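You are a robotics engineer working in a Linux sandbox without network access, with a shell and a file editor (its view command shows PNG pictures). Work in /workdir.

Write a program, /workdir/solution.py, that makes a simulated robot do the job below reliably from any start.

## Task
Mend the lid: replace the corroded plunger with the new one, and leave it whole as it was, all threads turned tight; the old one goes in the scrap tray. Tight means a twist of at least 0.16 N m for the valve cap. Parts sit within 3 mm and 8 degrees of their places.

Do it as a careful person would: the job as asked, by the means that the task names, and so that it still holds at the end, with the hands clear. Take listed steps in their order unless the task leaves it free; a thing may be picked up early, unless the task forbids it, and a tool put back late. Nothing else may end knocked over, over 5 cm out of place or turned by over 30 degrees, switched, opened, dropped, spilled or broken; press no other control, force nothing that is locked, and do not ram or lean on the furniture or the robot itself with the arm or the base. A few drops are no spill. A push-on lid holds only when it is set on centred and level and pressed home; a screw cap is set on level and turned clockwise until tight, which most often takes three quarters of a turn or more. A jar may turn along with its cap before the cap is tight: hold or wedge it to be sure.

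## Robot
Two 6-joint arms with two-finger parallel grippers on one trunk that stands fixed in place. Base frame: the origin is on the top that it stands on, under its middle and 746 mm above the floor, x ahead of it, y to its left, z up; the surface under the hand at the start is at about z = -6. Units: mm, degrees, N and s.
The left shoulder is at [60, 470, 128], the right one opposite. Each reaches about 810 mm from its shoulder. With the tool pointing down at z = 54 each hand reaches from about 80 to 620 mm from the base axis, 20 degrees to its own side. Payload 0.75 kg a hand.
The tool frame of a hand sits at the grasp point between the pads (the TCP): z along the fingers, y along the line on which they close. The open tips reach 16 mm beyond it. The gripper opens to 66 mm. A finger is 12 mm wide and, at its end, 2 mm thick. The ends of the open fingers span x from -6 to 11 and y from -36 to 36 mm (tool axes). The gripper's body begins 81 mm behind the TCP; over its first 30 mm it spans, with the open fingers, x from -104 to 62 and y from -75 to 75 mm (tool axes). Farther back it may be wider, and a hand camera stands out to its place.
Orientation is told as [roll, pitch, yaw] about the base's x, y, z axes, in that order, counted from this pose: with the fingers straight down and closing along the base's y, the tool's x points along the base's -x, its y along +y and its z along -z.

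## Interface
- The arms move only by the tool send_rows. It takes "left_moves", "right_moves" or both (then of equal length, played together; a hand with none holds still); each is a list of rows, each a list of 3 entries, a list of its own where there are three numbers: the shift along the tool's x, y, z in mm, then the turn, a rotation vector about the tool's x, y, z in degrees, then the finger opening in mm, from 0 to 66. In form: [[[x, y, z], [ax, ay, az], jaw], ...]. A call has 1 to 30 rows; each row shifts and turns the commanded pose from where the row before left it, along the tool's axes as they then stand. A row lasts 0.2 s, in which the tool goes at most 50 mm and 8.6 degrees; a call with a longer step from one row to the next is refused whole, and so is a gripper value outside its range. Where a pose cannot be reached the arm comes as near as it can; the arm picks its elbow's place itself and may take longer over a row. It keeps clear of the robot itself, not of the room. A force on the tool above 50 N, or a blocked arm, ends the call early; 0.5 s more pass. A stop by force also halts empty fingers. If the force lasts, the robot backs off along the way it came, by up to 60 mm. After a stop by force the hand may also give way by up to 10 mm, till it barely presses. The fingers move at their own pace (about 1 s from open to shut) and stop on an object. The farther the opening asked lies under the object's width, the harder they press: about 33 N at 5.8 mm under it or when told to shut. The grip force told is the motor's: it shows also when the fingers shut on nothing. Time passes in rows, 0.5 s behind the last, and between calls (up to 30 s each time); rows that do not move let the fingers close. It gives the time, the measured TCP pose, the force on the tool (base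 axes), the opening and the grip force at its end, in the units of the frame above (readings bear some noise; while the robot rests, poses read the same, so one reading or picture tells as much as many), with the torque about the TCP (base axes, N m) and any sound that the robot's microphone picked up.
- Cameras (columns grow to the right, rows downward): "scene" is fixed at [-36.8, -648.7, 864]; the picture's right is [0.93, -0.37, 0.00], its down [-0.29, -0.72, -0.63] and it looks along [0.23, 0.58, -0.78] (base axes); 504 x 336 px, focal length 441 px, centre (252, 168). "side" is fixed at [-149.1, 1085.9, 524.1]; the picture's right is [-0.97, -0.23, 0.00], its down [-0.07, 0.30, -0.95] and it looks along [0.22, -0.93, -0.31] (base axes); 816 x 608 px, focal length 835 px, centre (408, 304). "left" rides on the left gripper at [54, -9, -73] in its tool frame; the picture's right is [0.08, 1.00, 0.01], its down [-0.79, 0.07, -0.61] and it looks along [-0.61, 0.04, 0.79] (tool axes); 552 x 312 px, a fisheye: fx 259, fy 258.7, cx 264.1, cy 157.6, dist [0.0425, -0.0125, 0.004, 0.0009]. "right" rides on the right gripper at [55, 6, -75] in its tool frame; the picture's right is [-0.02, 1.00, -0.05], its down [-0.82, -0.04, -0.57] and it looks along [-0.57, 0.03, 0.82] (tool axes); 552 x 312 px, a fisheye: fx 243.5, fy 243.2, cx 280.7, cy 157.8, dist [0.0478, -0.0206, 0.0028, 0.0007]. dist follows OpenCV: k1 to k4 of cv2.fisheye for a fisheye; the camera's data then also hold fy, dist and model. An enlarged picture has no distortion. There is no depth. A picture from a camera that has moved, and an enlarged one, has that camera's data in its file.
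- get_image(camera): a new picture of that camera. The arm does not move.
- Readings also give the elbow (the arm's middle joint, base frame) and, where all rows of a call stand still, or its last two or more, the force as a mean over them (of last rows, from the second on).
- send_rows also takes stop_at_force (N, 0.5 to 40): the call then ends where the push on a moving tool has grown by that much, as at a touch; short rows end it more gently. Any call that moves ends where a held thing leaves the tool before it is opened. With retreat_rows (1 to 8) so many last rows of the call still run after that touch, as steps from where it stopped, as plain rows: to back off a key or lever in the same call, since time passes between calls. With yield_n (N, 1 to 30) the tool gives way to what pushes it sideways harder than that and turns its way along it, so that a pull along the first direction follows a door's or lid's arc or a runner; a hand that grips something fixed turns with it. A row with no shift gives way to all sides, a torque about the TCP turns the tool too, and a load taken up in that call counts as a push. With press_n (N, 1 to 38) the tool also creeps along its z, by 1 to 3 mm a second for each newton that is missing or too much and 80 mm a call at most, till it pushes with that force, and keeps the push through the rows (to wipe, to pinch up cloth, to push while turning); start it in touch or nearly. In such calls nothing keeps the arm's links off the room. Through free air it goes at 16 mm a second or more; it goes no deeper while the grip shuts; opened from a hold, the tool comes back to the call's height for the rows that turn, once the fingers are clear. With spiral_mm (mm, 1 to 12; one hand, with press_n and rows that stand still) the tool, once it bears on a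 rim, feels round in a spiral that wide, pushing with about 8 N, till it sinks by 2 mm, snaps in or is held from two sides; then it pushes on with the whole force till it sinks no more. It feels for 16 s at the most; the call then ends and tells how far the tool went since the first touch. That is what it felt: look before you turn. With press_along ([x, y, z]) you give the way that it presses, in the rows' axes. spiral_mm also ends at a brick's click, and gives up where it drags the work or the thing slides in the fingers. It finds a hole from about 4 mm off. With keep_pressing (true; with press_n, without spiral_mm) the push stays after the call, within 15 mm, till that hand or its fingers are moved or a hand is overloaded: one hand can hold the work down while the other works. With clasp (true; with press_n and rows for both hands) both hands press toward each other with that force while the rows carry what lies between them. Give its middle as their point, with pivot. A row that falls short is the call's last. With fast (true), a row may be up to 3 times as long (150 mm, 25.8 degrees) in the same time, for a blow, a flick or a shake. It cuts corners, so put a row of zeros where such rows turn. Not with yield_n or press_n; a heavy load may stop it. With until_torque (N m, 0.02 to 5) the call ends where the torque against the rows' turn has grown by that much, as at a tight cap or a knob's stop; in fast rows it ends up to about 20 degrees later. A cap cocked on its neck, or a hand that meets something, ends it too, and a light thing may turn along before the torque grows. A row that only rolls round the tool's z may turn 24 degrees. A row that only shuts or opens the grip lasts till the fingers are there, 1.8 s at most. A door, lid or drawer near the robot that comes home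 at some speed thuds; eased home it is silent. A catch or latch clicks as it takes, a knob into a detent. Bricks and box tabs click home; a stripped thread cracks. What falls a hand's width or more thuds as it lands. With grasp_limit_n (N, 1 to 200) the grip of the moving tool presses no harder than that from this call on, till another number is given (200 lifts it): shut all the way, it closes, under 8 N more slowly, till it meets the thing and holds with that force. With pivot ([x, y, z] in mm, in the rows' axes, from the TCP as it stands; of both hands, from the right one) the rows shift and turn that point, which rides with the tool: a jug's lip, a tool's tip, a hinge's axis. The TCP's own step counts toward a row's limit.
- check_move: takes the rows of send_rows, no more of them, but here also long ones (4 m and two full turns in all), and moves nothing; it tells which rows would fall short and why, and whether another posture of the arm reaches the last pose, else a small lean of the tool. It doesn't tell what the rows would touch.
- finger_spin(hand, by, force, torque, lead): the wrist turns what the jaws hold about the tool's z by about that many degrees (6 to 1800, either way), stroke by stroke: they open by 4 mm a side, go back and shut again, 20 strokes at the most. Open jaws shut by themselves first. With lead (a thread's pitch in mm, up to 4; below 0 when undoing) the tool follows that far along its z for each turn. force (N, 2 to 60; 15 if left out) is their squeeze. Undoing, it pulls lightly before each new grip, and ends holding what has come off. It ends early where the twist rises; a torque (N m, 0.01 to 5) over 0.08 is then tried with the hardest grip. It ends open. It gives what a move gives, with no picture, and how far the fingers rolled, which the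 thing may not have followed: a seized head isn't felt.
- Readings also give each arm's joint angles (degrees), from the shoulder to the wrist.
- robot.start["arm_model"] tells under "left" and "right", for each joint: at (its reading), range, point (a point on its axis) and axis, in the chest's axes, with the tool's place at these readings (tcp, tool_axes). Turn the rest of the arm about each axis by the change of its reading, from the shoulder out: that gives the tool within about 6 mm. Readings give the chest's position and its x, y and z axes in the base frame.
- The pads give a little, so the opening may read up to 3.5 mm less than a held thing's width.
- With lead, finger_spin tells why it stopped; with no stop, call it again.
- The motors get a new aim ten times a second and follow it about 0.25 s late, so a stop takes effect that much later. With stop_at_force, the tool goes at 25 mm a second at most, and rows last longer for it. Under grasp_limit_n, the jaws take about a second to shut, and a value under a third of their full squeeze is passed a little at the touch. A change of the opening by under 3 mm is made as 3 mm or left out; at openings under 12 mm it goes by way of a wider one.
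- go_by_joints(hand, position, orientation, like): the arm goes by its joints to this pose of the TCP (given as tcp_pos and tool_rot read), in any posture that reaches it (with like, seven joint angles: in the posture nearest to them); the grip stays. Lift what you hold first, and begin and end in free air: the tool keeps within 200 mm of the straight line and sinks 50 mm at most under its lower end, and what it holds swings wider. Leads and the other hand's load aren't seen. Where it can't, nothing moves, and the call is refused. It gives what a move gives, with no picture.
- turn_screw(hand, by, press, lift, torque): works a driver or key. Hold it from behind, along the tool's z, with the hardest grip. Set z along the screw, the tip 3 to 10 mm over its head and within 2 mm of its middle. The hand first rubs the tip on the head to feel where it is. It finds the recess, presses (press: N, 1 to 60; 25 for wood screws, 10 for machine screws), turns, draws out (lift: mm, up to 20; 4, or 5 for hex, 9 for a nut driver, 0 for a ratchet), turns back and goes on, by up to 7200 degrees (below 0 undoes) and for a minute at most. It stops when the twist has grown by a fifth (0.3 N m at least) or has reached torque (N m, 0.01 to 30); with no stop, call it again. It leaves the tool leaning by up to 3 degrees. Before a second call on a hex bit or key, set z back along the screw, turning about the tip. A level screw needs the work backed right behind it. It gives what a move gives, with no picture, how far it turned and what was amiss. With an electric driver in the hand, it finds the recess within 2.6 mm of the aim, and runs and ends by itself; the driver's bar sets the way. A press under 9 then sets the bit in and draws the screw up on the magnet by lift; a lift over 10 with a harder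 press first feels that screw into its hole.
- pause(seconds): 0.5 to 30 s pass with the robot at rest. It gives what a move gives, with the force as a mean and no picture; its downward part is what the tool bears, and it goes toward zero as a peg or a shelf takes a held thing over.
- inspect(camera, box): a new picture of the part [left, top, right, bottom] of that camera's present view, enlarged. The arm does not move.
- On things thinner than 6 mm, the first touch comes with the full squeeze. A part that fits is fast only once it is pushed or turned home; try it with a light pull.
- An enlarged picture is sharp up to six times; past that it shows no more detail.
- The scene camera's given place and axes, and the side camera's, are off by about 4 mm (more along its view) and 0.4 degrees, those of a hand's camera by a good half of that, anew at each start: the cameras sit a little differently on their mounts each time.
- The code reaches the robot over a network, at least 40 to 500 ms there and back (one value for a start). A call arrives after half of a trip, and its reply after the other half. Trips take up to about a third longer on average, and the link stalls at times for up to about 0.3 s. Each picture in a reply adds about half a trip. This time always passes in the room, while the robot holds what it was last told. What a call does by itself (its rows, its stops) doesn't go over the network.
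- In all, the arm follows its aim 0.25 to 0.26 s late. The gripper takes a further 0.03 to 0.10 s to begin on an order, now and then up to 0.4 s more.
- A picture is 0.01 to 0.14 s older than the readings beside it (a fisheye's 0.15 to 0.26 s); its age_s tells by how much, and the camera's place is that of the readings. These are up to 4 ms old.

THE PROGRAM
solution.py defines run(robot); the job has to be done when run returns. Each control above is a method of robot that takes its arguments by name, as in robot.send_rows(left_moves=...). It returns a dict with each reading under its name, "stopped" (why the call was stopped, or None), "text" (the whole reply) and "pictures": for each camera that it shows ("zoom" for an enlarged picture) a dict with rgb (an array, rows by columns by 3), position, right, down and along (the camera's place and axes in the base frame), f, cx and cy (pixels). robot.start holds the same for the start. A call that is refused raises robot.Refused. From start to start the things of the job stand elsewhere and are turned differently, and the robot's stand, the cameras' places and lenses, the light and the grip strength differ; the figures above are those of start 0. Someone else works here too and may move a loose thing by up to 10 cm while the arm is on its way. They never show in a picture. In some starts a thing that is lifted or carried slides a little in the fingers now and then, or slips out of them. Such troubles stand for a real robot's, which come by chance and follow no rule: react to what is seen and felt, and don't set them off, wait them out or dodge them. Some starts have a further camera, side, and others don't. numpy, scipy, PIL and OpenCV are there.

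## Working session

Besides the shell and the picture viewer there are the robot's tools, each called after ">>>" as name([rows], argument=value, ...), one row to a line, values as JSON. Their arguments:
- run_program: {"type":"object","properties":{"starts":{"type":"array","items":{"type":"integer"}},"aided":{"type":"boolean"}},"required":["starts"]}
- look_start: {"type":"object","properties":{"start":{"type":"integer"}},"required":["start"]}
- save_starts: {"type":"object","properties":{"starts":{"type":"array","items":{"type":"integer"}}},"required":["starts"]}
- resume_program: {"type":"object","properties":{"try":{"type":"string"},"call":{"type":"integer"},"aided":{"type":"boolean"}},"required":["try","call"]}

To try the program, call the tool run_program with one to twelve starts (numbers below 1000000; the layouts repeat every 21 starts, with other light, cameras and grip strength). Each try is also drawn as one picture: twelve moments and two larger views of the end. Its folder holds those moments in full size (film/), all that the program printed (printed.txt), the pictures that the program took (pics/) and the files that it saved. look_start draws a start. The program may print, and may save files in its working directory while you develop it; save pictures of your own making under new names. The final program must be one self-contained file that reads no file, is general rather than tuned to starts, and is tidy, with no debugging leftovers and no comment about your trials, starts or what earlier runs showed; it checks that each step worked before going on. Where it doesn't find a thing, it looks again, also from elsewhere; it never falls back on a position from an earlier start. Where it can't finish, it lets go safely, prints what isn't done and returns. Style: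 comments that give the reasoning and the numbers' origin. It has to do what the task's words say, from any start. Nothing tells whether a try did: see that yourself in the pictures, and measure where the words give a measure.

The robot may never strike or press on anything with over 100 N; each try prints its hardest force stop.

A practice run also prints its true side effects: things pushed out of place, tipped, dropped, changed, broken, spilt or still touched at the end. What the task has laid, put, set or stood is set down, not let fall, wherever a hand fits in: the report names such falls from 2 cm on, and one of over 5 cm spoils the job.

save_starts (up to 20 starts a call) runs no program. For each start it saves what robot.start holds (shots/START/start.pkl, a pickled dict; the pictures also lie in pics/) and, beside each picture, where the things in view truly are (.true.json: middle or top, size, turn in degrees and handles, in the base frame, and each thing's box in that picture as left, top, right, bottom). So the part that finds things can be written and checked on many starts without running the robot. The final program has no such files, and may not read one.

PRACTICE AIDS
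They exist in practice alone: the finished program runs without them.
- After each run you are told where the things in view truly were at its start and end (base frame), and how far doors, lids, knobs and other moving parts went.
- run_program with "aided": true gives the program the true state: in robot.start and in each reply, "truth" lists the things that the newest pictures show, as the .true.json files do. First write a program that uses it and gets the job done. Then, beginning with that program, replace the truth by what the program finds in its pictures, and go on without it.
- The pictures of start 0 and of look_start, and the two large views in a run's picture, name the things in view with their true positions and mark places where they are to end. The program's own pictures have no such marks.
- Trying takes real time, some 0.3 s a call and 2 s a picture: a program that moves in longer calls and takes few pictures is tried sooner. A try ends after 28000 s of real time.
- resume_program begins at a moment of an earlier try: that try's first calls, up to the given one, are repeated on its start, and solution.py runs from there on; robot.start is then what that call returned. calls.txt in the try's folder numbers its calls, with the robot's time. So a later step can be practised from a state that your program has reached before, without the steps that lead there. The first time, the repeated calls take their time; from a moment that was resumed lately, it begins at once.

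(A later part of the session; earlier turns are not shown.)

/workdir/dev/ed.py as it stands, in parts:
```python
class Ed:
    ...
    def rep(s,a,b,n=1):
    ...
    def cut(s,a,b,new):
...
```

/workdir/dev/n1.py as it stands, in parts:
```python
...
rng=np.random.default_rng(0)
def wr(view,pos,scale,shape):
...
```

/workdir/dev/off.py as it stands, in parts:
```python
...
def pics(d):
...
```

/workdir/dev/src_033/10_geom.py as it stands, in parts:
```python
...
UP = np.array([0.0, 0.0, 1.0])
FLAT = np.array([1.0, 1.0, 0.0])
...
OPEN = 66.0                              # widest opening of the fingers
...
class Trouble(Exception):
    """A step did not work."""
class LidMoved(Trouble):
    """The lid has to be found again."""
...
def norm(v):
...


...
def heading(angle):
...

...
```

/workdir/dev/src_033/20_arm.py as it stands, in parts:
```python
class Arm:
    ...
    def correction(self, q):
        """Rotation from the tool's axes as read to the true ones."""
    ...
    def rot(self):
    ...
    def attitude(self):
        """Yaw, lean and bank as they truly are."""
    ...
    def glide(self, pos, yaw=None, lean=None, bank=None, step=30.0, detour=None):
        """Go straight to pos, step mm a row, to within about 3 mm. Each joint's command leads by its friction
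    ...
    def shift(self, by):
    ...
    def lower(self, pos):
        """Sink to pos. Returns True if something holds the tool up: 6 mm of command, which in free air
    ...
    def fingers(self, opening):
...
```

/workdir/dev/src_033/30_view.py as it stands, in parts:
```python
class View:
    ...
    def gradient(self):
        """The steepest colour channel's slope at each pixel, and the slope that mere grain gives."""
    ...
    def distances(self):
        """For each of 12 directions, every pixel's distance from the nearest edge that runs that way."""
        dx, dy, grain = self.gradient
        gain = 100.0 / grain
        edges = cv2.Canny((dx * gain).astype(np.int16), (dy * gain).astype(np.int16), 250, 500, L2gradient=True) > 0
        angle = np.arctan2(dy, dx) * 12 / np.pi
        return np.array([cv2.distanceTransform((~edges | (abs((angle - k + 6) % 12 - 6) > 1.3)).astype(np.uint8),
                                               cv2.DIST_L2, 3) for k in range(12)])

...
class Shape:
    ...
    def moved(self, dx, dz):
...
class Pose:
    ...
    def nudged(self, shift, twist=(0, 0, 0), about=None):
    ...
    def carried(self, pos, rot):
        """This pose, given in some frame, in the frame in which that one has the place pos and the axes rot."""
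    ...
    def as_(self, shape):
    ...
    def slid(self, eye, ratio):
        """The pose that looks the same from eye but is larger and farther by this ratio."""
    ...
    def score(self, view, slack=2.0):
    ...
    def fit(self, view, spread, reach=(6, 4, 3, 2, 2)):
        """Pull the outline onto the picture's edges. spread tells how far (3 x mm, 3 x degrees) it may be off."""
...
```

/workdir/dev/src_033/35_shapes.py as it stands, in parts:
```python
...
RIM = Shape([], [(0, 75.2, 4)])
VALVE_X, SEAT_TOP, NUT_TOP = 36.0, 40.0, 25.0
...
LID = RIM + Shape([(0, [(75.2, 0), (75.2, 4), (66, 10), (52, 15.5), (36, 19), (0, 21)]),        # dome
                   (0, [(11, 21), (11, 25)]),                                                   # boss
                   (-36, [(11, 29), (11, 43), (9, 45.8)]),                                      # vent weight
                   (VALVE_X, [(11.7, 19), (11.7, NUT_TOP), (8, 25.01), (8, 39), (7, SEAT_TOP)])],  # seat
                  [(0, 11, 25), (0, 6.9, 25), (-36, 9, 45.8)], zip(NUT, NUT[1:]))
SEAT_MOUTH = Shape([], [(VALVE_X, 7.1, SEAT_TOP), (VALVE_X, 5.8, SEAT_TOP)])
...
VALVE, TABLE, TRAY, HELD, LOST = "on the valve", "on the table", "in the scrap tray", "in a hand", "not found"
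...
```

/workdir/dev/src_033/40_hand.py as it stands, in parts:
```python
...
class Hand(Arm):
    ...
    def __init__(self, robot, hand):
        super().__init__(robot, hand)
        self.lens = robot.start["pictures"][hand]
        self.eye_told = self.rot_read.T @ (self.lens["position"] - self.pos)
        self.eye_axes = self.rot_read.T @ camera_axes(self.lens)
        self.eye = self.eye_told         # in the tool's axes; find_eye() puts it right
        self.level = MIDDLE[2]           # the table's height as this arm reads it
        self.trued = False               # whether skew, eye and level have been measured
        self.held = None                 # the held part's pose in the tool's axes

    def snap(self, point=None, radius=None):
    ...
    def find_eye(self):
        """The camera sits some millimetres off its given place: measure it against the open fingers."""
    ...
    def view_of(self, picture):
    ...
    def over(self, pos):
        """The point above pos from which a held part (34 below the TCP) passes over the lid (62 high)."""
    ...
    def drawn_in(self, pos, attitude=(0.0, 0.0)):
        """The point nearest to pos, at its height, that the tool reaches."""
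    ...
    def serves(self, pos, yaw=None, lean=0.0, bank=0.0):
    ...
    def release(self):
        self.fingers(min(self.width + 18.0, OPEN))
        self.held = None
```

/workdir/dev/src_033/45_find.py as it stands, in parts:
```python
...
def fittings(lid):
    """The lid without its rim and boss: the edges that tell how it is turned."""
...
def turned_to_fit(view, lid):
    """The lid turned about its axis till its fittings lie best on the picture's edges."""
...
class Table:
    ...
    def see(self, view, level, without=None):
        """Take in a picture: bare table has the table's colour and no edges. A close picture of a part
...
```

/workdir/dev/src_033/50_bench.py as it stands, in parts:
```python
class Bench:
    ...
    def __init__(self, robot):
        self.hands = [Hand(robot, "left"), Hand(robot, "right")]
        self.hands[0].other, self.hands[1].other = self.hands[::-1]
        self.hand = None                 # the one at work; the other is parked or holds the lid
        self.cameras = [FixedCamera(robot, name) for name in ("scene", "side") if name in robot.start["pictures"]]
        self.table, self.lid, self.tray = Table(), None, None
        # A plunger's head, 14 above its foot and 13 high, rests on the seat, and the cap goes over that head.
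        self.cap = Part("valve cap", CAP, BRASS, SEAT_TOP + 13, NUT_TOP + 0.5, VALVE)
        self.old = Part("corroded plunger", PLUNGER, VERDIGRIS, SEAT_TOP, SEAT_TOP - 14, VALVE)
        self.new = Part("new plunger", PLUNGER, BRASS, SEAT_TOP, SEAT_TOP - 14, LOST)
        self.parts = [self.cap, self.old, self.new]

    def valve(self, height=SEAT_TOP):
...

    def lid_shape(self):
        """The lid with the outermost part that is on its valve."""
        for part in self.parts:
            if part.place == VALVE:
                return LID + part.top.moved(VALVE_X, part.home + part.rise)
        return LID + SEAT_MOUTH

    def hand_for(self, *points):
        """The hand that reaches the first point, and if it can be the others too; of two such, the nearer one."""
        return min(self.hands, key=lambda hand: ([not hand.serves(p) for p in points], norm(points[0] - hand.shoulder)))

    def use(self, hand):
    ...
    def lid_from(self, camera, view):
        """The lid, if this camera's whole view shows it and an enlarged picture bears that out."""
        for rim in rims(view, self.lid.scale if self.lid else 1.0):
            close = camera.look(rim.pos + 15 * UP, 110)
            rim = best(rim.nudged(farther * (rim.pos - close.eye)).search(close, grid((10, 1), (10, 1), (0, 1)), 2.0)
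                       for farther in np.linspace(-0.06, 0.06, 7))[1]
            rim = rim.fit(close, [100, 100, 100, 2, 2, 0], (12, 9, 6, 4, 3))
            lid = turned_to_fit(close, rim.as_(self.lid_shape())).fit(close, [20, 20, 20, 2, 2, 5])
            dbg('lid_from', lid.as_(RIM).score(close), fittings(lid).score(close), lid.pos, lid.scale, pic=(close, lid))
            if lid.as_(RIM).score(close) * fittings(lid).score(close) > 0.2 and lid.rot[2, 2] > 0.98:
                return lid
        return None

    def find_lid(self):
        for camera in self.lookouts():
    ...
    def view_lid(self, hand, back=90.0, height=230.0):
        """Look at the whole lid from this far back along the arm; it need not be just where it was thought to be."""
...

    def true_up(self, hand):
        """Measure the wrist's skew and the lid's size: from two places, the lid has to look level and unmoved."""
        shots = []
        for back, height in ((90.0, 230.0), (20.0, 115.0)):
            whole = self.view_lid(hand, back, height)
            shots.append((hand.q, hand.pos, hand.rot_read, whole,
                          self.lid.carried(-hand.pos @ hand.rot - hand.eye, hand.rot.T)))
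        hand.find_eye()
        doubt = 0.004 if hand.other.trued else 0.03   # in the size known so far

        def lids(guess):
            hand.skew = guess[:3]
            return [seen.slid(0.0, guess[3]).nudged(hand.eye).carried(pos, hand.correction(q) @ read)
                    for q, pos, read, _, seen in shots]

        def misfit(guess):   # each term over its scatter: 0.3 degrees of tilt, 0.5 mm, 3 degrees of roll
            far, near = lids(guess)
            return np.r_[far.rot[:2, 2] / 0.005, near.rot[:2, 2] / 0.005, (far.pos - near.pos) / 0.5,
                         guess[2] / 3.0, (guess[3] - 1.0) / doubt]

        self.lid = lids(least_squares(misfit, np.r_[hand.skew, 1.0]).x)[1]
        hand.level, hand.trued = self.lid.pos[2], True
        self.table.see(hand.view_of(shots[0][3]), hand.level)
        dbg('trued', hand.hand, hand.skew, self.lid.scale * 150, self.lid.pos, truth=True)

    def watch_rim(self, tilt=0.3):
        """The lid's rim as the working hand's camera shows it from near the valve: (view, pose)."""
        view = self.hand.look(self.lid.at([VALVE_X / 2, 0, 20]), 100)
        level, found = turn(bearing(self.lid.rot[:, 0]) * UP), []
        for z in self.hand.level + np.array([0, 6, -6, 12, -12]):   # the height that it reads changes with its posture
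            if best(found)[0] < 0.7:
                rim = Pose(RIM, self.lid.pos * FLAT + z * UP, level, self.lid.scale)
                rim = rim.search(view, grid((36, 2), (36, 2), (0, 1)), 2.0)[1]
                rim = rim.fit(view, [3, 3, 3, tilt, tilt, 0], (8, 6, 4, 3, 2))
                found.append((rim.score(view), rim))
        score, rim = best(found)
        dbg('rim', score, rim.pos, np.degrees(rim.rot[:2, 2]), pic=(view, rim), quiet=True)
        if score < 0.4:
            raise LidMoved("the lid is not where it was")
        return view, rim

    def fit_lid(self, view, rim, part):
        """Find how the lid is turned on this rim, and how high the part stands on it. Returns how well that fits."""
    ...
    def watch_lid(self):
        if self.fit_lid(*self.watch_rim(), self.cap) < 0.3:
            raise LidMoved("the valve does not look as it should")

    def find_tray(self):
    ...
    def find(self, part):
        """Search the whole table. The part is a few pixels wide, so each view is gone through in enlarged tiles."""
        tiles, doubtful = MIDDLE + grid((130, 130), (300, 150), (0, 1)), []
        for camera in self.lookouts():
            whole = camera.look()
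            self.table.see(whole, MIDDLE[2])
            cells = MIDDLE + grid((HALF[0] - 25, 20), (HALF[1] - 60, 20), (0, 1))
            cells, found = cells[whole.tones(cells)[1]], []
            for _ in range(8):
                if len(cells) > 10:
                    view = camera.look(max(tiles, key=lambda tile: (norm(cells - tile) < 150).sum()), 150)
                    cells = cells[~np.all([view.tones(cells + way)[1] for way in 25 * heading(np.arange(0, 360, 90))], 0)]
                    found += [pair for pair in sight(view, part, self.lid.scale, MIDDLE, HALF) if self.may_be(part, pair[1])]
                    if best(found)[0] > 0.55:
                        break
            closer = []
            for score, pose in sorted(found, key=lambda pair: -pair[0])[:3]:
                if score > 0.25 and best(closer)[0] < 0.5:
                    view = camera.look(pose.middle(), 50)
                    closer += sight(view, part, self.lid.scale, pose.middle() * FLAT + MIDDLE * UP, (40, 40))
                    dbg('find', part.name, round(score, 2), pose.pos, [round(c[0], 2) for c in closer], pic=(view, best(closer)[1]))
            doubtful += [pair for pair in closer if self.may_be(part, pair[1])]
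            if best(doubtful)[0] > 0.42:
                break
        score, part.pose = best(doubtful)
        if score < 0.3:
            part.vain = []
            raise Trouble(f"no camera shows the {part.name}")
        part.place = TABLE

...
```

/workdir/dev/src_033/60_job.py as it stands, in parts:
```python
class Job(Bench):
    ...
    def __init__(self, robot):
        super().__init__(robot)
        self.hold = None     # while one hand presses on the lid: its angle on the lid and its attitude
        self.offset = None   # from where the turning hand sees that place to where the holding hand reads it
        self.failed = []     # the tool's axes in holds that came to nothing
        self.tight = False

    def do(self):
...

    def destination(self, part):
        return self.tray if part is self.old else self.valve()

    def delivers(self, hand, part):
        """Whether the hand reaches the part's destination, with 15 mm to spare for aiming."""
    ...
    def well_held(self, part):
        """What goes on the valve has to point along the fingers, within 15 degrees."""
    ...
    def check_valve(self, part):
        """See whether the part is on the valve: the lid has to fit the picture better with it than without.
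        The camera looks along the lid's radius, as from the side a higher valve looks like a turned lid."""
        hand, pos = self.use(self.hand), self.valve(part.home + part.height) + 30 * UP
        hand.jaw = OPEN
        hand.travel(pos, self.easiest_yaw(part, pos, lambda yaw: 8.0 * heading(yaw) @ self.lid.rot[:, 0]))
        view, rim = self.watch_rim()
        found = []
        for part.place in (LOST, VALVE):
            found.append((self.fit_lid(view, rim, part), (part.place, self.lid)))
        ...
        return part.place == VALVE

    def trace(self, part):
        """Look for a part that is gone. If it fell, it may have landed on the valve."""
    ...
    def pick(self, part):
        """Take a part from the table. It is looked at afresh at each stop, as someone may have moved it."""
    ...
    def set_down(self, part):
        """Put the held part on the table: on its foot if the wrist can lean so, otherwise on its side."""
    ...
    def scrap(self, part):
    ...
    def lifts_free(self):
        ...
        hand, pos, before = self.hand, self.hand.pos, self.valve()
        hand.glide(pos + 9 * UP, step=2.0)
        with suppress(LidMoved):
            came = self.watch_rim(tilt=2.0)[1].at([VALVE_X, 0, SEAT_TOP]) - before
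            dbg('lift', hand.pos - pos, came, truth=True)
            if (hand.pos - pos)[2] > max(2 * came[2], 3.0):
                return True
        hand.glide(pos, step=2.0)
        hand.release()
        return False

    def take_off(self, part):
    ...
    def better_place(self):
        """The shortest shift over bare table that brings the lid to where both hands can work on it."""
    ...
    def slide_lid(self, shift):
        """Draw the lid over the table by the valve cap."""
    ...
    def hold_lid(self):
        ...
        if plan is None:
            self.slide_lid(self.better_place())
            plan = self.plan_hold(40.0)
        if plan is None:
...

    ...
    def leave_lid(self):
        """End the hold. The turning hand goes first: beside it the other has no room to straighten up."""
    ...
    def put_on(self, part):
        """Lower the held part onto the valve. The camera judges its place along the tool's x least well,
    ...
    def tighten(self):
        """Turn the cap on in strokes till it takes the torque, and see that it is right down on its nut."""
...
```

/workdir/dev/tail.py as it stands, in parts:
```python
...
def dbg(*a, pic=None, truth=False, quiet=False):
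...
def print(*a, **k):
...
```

View /workdir/dev/a.png

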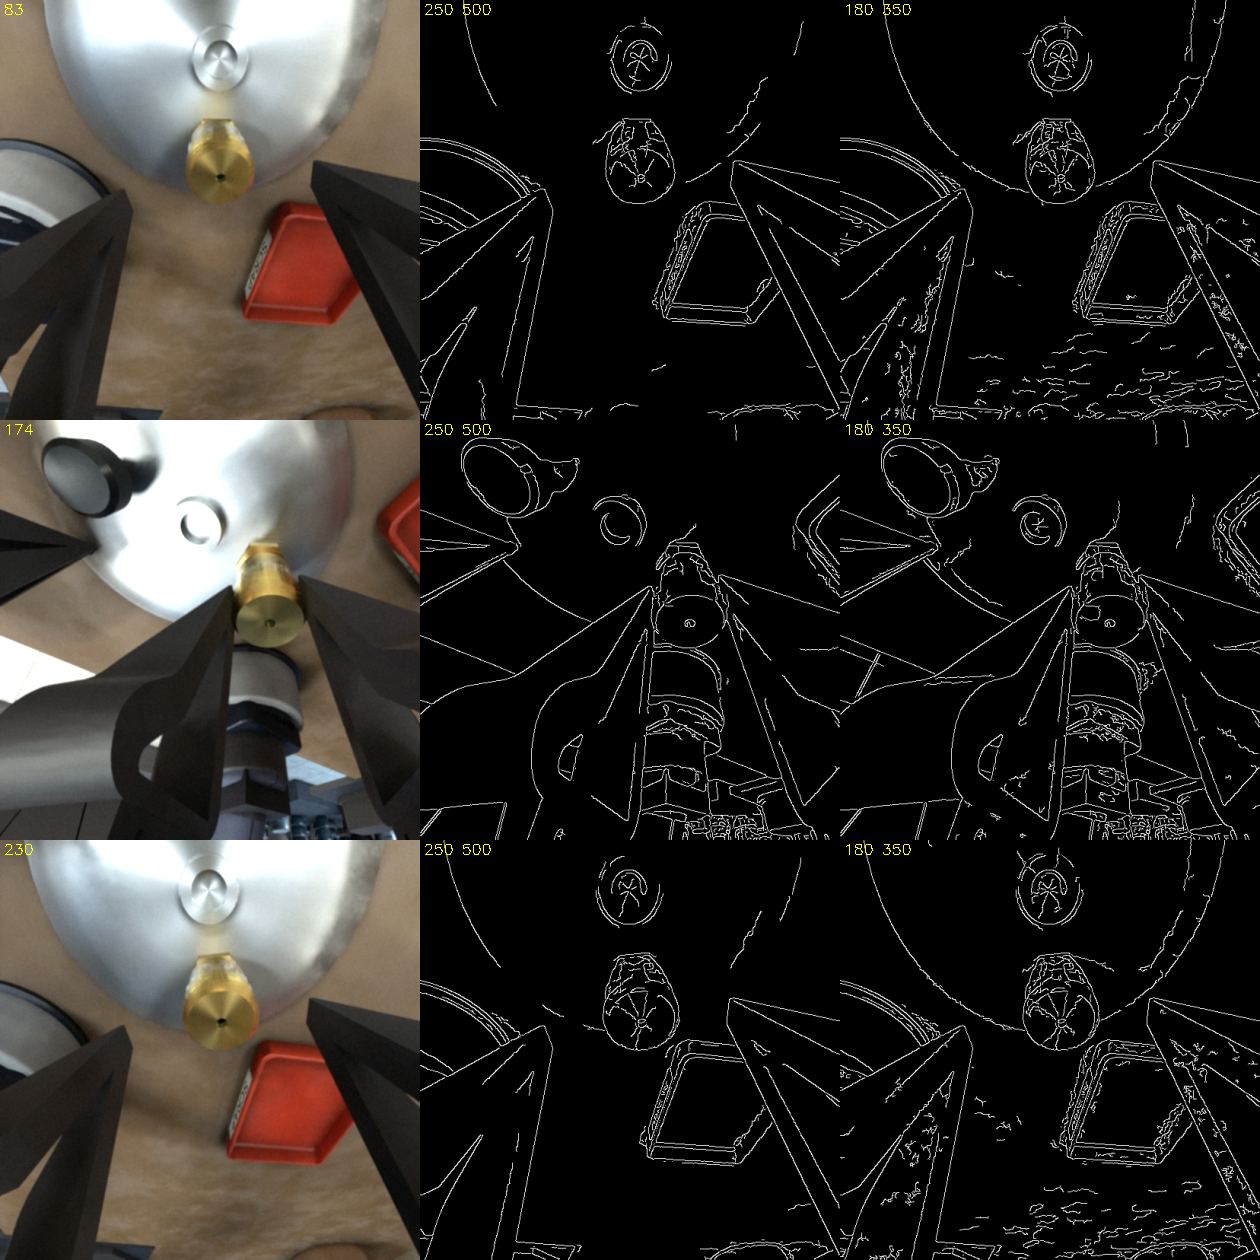

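```bash
cd /workdir && cat > dev/n3.py <<'EOF'
exec(open('/workdir/dev/n1.py').read().split('for d in')[0])
def setv(v,lo,hi,chroma=0):
    dx,dy,grain=v.gradient
    if chroma:
        c=cv2.GaussianBlur(v.tone[...,0]-v.tone[...,2],(0,0),1.0)*chroma
        cx,cy=(cv2.Sobel(c,cv2.CV_32F,*o,scale=.125) for o in((1,0),(0,1))); m=np.hypot(cx,cy)>np.hypot(dx,dy); dx=np.where(m,cx,dx); dy=np.where(m,cy,dy)
    gain=100/grain
    edges=cv2.Canny((dx*gain).astype(np.int16),(dy*gain).astype(np.int16),lo,hi,L2gradient=True)>0
    angle=np.arctan2(dy,dx)*12/np.pi
    v.__dict__['distances']=np.array([cv2.distanceTransform((~edges | (abs((angle - k + 6) % 12 - 6) > 1.3)).astype(np.uint8),cv2.DIST_L2, 3) for k in range(12)])
V=[(250,500),(180,500),(180,350),(200,400),(250,500,1.5)]
for d in sorted(glob.glob('runs/033_start*')+glob.glob('runs/032_start3*')):
    R=[p for p in pics(d) if p[1]=='rim']
    if not R: continue
    S=np.array([P[0].score(v) for n,t,v,P,T in R]); o=np.argsort(S)[:3]; A=[];F=[]
    for i in o:
        n,t,v,P,T=R[i]; pos=P[0].pos+rng.uniform(70,100)*heading(rng.uniform(0,360)); a=[];f=[]
        for x in V:
            setv(v,*x); a.append(P[0].score(v)); f.append(wr(v,pos,P[0].scale,RIM)[0])
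        A.append(a);F.append(f)
    print(d[5:],'grain %.4f'%np.median([r[2].gradient[2] for r in R]),'min',np.min(A,0),'false',np.max(F,0),flush=True)
EOF
python dev/n3.py
```

```text
032_start33 grain 0.0118 min [0.61 0.67 0.67 0.66 0.61] false [0.23 0.23 0.23 0.23 0.23]
032_start34 grain 0.0083 min [0.53 0.55 0.68 0.61 0.61] false [0.18 0.18 0.2  0.18 0.19]
032_start35 grain 0.0143 min [0.7  0.74 0.76 0.76 0.87] false [0.16 0.16 0.16 0.16 0.16]
032_start36 grain 0.0088 min [0.74 0.75 0.75 0.74 0.74] false [0.17 0.17 0.17 0.17 0.17]
032_start37 grain 0.0106 min [0.71 0.71 0.72 0.72 0.74] false [0.26 0.27 0.26 0.26 0.25]
033_start29 grain 0.0108 min [0.49 0.49 0.65 0.61 0.75] false [0.16 0.16 0.17 0.16 0.17]
033_start30 grain 0.0108 min [0.71 0.71 0.71 0.71 0.71] false [0.18 0.18 0.26 0.19 0.18]
033_start33 grain 0.0117 min [0.7  0.76 0.76 0.75 0.7 ] false [0.18 0.18 0.18 0.18 0.18]
033_start38 grain 0.0090 min [0.67 0.67 0.67 0.67 0.67] false [0.31 0.31 0.3  0.3  0.31]
033_start43 grain 0.0084 min [0.73 0.73 0.73 0.73 0.74] false [0.22 0.22 0.25 0.25 0.22]
033_start50 grain 0.0125 min [0.59 0.61 0.7  0.7  0.59] false [0.21 0.25 0.29 0.25 0.2 ]
033_start51 grain 0.0143 min [0.62 0.65 0.65 0.65 0.65] false [0.17 0.16 0.21 0.2  0.14]
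033_start54 grain 0.0086 min [0.68 0.68 0.72 0.72 0.69] false [0.18 0.18 0.2  0.18 0.18]
033_start72 grain 0.0113 min [0.36 0.36 0.37 0.37 0.36] false [0.24 0.26 0.28 0.27 0.25]
```

```bash
cd /workdir && for d in runs/03[123]_start*; do echo "$(basename $d) break: $(grep ' break ' $d/dbg.txt | awk '{printf "%s ",$4}') | lift: $(grep ' lift ' $d/dbg.txt | sed 's/.*lift //; s/ T:.*//' | tr -s ' ' | tr '\n' ';')"; done
```

```text
031_start0 break: -0.3 -0.13 -0.12 -0.22 -0.16 -0.12 -0.08 -0.08 -0.12 -0.14 -0.1  | lift: [0.5 0.5 7.8] [-0.5 1.1 1.7] ;[1.5 0.1 9. ] [ 0.3 -0.1 0.6] ;
031_start17 break: -0.22 -0.1 -0.11 -0.12 -0.06 -0.08 -0.14 -0.08  | lift: [-1. -1. 8.9] [ 0.4 -1.3 0.5] ;[ 0.1 -0.3 7.4] [-0.2 -0.3 0.6] ;
031_start25 break: -0.21 -0.08 -0.16 -0.17 -0.08 -0.11 -0.12 -0.11 -0.11 -0.1  | lift: [ 3.6 -2. 9.5] [-0.1 0. -0.4] ;[0.5 0.5 9.7] [ 0. -0.2 0.3] ;
031_start27 break: -0.1 -0.13 -0.1 -0.17 -0.11 -0.08 -0.06  | lift: [-0.6 -0.1 6.6] [-2. -0.4 0.1] ;[ 0.6 -0.2 6.4] [ 0.2 -0.2 0.9] ;
031_start28 break: -0.24 -0.14 -0.13 -0.14 -0.16 -0.15 -0.11 -0.16  | lift: [ 0. -0.4 5.9] [-0.7 0. -0.3] ;[ 1.6 -1.6 4. ] [ 0.2 -1.1 0.6] ;[-0.5 -1.1 7.9] [-0.3 -1.1 0.5] ;
031_start31 break: -0.11 -0.14 -0.17 -0.21 -0.18 -0.16 -0.1 -0.07 -0.09 -0.13  | lift: [ 1.5 -1.3 6.5] [ 0.1 0.2 -0.2] ;[ 0.8 -2.1 5.9] [ 0.2 -1.6 1.2] ;
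031_start32 break: -0.2 -0.17 -0.16 -0.18 -0.13 -0.15 -0.09 -0.13 -0.09  | lift: [ 1. -0.9 6.3] [ 0.9 -0.5 -0. ] ;[ 1.8 -1.7 5.6] [ 1.8 -1.6 0. ] ;
031_start39 break: -0.14 -0.1 -0.13 -0.13 -0.11 -0.13 -0.14 -0.14 -0.08 -0.13 -0.06 -0.08  | lift: [-0.7 -1.4 2.3] [-0.3 -1.2 0.3] ;[ 2.7 -6.2 2.8] [ 1.7 -7.4 0. ] ;[ 1.2 -0.4 1.9] [ 6.2 1.2 -0.1] ;[ 3.5 0.3 14.6] [ 0.3 -2.4 0. ] ;[-0.3 -0.8 6.8] [-0.1 -0.7 0.5] ;
032_start22 break: -0.27 -0.13 -0.16 -0.16 -0.13 -0.1 -0.12 -0.15 -0.13 -0.13 -0.08  | lift: [ 1.2 -0.8 4.3] [ 0.9 -0.3 0.5] ;[ 0.7 -1.8 4.6] [ 1.2 -2.5 0.3] ;
032_start23 break: -0.15 -0.13 -0.19 -0.2 -0.19 -0.17 -0.14 -0.1  | lift: [-0.3 -0.4 3.5] [ 0.1 -0.6 0.3] ;[ 0.5 -2. 5.5] [ 0.5 -1.6 0.3] ;
032_start24 break: -0.23 -0.17 -0.1 -0.11 -0.13 -0.14 -0.16 -0.16  | lift: [0.2 0.3 7.6] [-0.4 -1.2 -0.1] ;[0.3 0.3 8.3] [0.5 0.4 0.4] ;
032_start25 break: -0.17 -0.16 -0.08 -0.15 -0.2 -0.09 -0.09 -0.11 -0.13 -0.14  | lift: [ 3.1 -1.1 8.5] [ 0.5 0.1 -0.4] ;[-0.1 -0.8 7.6] [-0.2 -1. 0.9] ;
032_start26 break: -0.18 -0.15 -0.19 -0.15 -0.18 -0.17 -0.17 -0.16 -0.12  | lift: [ 0. -0.6 6.1] [ 0.2 0.2 -0.1] ;[ 0.7 -2.2 4.9] [ 0.5 -1.4 0.3] ;
032_start29 break: -0.22 -0.15 -0.21 -0.2 -0.14 -0.17 -0.18  | lift: [ 0.4 -0.4 7. ] [ 0.4 -1.2 -0.1] ;[-1.5 -1.9 7.3] [-0.9 -1.3 -0.3] ;
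032_start30 break:  | lift: 
032_start33 break: -0.25 -0.16 -0.18 -0.17 -0.19 -0.15 -0.07 -0.11 -0.16  | lift: [0.4 0.4 7.4] [-0.4 1.6 0.6] ;[ 0.5 -0.2 10.3] [ 0.6 -0.5 0.1] ;
032_start34 break: -0.35 -0.14 -0.15 -0.15 -0.12 -0.14 -0.11  | lift: [-0.1 -0.8 4.6] [ 0.4 -1.1 0.1] ;[ 1.7 -1.3 5.6] [ 1.6 -0.5 0.7] ;
032_start35 break: -0.17 -0.13 -0.17 -0.1 -0.15 -0.13  | lift: [ 0.4 -0.7 2.1] [-1.2 1.1 -0.2] ;[ 0.6 -1. 4.1] [-0.4 3. 0.1] ;[0.4 0.8 6.8] [-0.3 0.4 0.2] ;
032_start36 break: -0.11 -0.16 -0.06 -0.13 -0.1  | lift: [-0.2 -0.2 7.3] [-1.1 -0.1 0. ] ;[ 2.1 1.5 10.2] [1. 0.1 0.5] ;
032_start37 break: -0.14 -0.14 -0.17 -0.1 -0.17 -0.18 -0.14 -0.1 -0.14 -0.09  | lift: [ 3.3 -0.8 9.7] [ 0.9 0.3 -0.3] ;[ 4. -1.7 5. ] [ 3.2 -2.2 0.7] ;
033_start29 break: -0.14 -0.12 -0.21 -0.14 -0.16 -0.14 -0.17  | lift: [-0.2 -1.1 9.8] [ 0.8 -1. 0.3] ;[-0.2 -1. 6.4] [-0.7 -0. 0.2] ;
033_start30 break: -0.18 -0.13 -0.13 -0.15 -0.06 -0.11 -0.07 -0.07 -0.05 -0.12 -0.1 -0.04  | lift: [-0.2 -0.4 2.5] [0.5 1.9 0.3] ;[-0.2 -1.2 0. ] [-1.3 -0.8 -0.1] ;[0.4 0.2 1.7] [-0.4 -0.8 -0.4] ;[ 0.7 -0.1 4.8] [-0.1 -0.6 -0.2] ;[2.3 2. 6.9] [1.5 2.9 0.6] ;
033_start33 break: -0.2 -0.18 -0.13 -0.18 -0.2 -0.16 -0.11 -0.1 -0.14  | lift: [ 0.6 -1. 9.4] [-0.2 1.6 1.3] ;[ 0.6 -0.2 10.5] [0.2 0. 0.2] ;
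033_start38 break: -0.2 -0.13 -0.05 -0.08 -0.11 -0.13 -0.1 -0.06  | lift: [ 0.6 0. 10.7] [ 1.3 -0.5 0.6] ;[ 3. -1.1 6.8] [ 2.2 -1. 0.2] ;
033_start42 break:  | lift: 
033_start43 break: -0.21 -0.17 -0.1 -0.18 -0.13 -0.14 -0.16 -0.12 -0.15 -0.12 -0.07 -0.07  | lift: [-0.5 -1.2 1.2] [-0.1 0.5 -0.4] ;[-0.4 0.2 5.6] [-0.4 0.2 -0.3] ;[ 0. -1.5 6.1] [-0.5 -1.2 1. ] ;
033_start50 break: -0.13 -0.24 -0.19 -0.17 -0.09 -0.14 -0.2  | lift: [ 0.6 -0.1 9.1] [ 0.6 -1.6 0.4] ;[-0.5 -2.9 5.8] [-1.1 -2.7 0.2] ;
033_start51 break: -0.23 -0.13 -0.13 -0.13 -0.09  | lift: [ 0.1 -0.8 4.3] [ 0.6 -0.7 -0.3] ;[2. 1.8 7.9] [1.6 2.3 0.2] ;
033_start54 break: -0.27 -0.07 -0.18 -0.17 -0.16 -0.2 -0.18 -0.14 -0.18  | lift: [0.7 1.6 9.7] [0.1 0.7 0.5] ;[-0.9 0.5 9.2] [-0. 0. 0.3] ;
033_start72 break: -0.32 -0.11 -0.1 -0.14 -0.07 -0.46  | lift: 
```

```bash
cd /workdir && cat > /tmp/p1.py <<'EOF'
exec(open('/workdir/dev/ed.py').read())
with Ed('30_view.py') as e:
    e.rep("250, 500, L2gradient","220, 430, L2gradient")
with Ed('50_bench.py') as e:
    e.rep("fittings(lid).score(close) > 0.2 and lid.rot[2, 2] > 0.98:",
          "(fittings(lid).score(close) - 0.2) > 0.14 and lid.rot[2, 2] > 0.98:")
    e.rep("            dbg('lid_from'","            # Other round things have such a rim too, and by chance about 0.2 of the fittings.\n            dbg('lid_from'")
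    e.cut("    def true_up(self, hand):","    def watch_rim(",'''    def true_up(self, hand):
        """Measure the wrist's skew and the lid's size: from two places, the lid has to look level and unmoved."""
        shots = []
        for back, height in ((90.0, 230.0), (20.0, 115.0)):
            whole = self.view_lid(hand, back, height)
            shots.append((hand.q, hand.pos, hand.rot_read, whole,
                          self.lid.carried(-hand.pos @ hand.rot - hand.eye, hand.rot.T)))
        hand.find_eye()
        doubt = 0.004 if hand.other.trued else 0.03   # in the size known so far

        def lids(guess):
            hand.skew = guess[:3]
            return [seen.slid(0.0, guess[3]).nudged(hand.eye).carried(pos, hand.correction(q) @ read)
                    for q, pos, read, _, seen in shots]

        def misfit(guess):   # each term over its scatter: 0.3 degrees of tilt, 0.5 mm, 3 degrees of roll
            far, near = lids(guess)
            return np.r_[far.rot[:2, 2] / 0.005, near.rot[:2, 2] / 0.005, (far.pos - near.pos) / 0.5,
                         guess[2] / 3.0, (guess[3] - 1.0) / doubt]

        guess = least_squares(misfit, [0.0, 0.0, 0.0, 1.0]).x
        dbg('misfit', norm(misfit(guess)), misfit(guess))
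        if norm(misfit(guess)) > 15.0 or abs(guess).max() > 12.0:   # twice the skew that these arms are said to have
            hand.skew = np.zeros(3)
            raise LidMoved("two views of the lid do not agree")
        self.lid = lids(guess)[1]
        hand.level, hand.trued = self.lid.pos[2], True
        self.table.see(hand.view_of(shots[0][3]), hand.level)
        dbg('trued', hand.hand, hand.skew, self.lid.scale * 150, self.lid.pos, truth=True)

''')
    e.rep("        if score < 0.4:\n            raise LidMoved","        if score < 0.3:\n            raise LidMoved")
    e.rep('''        if self.fit_lid(*self.watch_rim(), self.cap) < 0.3:
''','''        view, rim = self.watch_rim()
        if self.fit_lid(view, rim, self.cap) < max(0.3, 0.8 - rim.score(view)):   # a faint rim needs clearer fittings
''')
with Ed('60_job.py') as e:
    e.cut("        self.tight = False\n","    def destination(",'''        self.home = None     # where the lid lay, if it had to be drawn away from there
        self.astray = False  # whether the lid has to be found again
        self.tight = False

    def do(self):
        self.find_lid()
        self.find_tray()
        self.find(self.new)
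        self.bring(self.cap, TABLE)
        self.bring(self.old, TRAY)
        self.bring(self.new, VALVE)
        self.persist(self.cap, lambda: self.tighten() if self.cap.place == VALVE else self.advance(self.cap, VALVE),
                     until=lambda: self.tight)
        self.persist(self.cap, lambda: self.slide_lid((self.home - self.lid.pos) * FLAT),
                     until=lambda: self.home is None or norm((self.home - self.lid.pos) * FLAT) < 25)

    def persist(self, part, step, until):
        """Take steps with this part till the aim is reached, and sort out what goes wrong on the way."""
        troubles = 0
        for _ in range(50):
            dbg('==', part.name, part.place)
            try:
                if self.astray:
                    self.view_lid(self.hand)
                    if part.place == VALVE:
                        self.check_valve(part)
                    self.astray = False
                if until():
                    return
                step()
            except Trouble as trouble:
                troubles += 1
                if troubles > 9:
                    raise
                print("Trying again:", trouble)
                self.astray |= isinstance(trouble, LidMoved)
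                self.back_off(part)
        raise Trouble(f"the work on the {part.name} makes no headway")

    def bring(self, part, goal):
        self.persist(part, lambda: self.advance(part, goal), until=lambda: part.place == goal)

    def advance(self, part, goal):
        """Move a part one step towards its goal, from where it has been seen to be."""
        if part.place == LOST:
            self.trace(part)
        elif part.place == VALVE:
            self.take_off(part)
        elif part.place != HELD:
            self.pick(part)
        elif goal == TABLE or not (self.delivers(self.hand, part) and self.well_held(part)):
            self.set_down(part)
        elif goal == TRAY:
            self.scrap(part)
        else:
            self.put_on(part)

    def back_off(self, part):
        """Take the hands away after a step that failed, keeping hold of a part that is still in the fingers."""
        hand = self.hand
        with suppress(Trouble):
            if hand.held is None or part.place != HELD or hand.width < 4:
                part.place = LOST if part.place == HELD else part.place
                hand.release()
            hand.glide(hand.drawn_in(hand.over(hand.pos), hand.attitude()), step=10.0)
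        with suppress(Trouble):
            self.leave_lid()

''')
    e.rep('''        hand, pos = self.use(self.hand), self.valve(part.home + part.height) + 30 * UP
''','''        pos = self.valve(part.home + part.height) + 30 * UP
        hand = self.use(self.hand if self.hand.serves(pos) else self.hand.other)
''')
    e.rep('''        hand.glide(pos + 9 * UP, step=2.0)
''','''        hand.glide(pos + 9 * UP, step=2.0)
        for _ in range(4):   # stretched out, the arm sticks longer
            if hand.pos[2] < pos[2] + 5.5:
                hand.shift(2.5 * UP)
''')
    e.rep('''        hand.glide(pos, step=2.0)
        hand.release()''','''        hand.glide(pos, step=2.0)
        hand.lower(pos + UP)
        hand.release()''')
    e.rep('''            self.slide_lid(self.better_place())
''','''            self.home = self.lid.pos if self.home is None else self.home
            self.slide_lid(self.better_place())
''')
with Ed('40_hand.py') as e:
    e.rep('''        self.fingers(min(self.width + 18.0, OPEN))
        self.held = None''','''        self.held = None
        self.fingers(min(self.width + 18.0, OPEN))''')
with Ed('50_bench.py') as e:
    e.rep("self.hand = None                 #","self.hand = self.hands[0]        #")
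EOF
python /tmp/p1.py && dev/build.sh
```

```text
1754 solution.py
```

```bash
cd /workdir && cat > /tmp/p2.py <<'EOF'
exec(open('/workdir/dev/ed.py').read())
with Ed('50_bench.py') as e:
    e.cut("    def lid_shape(self):","    def hand_for(",'''    def lid_shape(self, gone=0):
        """The lid with the outermost part that is on its valve, if so many of them are gone."""
        tops = [part.top.moved(VALVE_X, part.home + part.rise) for part in self.parts if part.place == VALVE]
        return LID + (tops[gone:] + [SEAT_MOUTH])[0]

''')
    e.cut("            lid = turned_to_fit(close, rim.as_(self.lid_shape()))","        return None\n\n    def find_lid",'''            for gone in (0, 1):
                lid = turned_to_fit(close, rim.as_(self.lid_shape(gone))).fit(close, [20, 20, 20, 2, 2, 5])
                # Other round things have such a rim too, and by chance about 0.2 of the fittings.
                dbg('lid_from', lid.as_(RIM).score(close), fittings(lid).score(close), lid.pos, lid.scale, pic=(close, lid))
                if lid.as_(RIM).score(close) * (fittings(lid).score(close) - 0.2) > 0.14 and lid.rot[2, 2] > 0.98:
                    return lid
''')
with Ed('60_job.py') as e:
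    e.rep("self.view_lid(self.hand)\n","self.view_lid(self.use(self.hand))\n")
EOF
python /tmp/p2.py && dev/build.sh && sed -n '/def lid_from/,/return None/p' src/50_bench.py
```

```text
1753 solution.py
    def lid_from(self, camera, view):
        """The lid, if this camera's whole view shows it and an enlarged picture bears that out."""
        for rim in rims(view, self.lid.scale if self.lid else 1.0):
            close = camera.look(rim.pos + 15 * UP, 110)
            rim = best(rim.nudged(farther * (rim.pos - close.eye)).search(close, grid((10, 1), (10, 1), (0, 1)), 2.0)
                       for farther in np.linspace(-0.06, 0.06, 7))[1]
            rim = rim.fit(close, [100, 100, 100, 2, 2, 0], (12, 9, 6, 4, 3))
            for gone in (0, 1):
                lid = turned_to_fit(close, rim.as_(self.lid_shape(gone))).fit(close, [20, 20, 20, 2, 2, 5])
                # Other round things have such a rim too, and by chance about 0.2 of the fittings.
                dbg('lid_from', lid.as_(RIM).score(close), fittings(lid).score(close), lid.pos, lid.scale, pic=(close, lid))
                if lid.as_(RIM).score(close) * (fittings(lid).score(close) - 0.2) > 0.14 and lid.rot[2, 2] > 0.98:
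                    return lid
        return None
```

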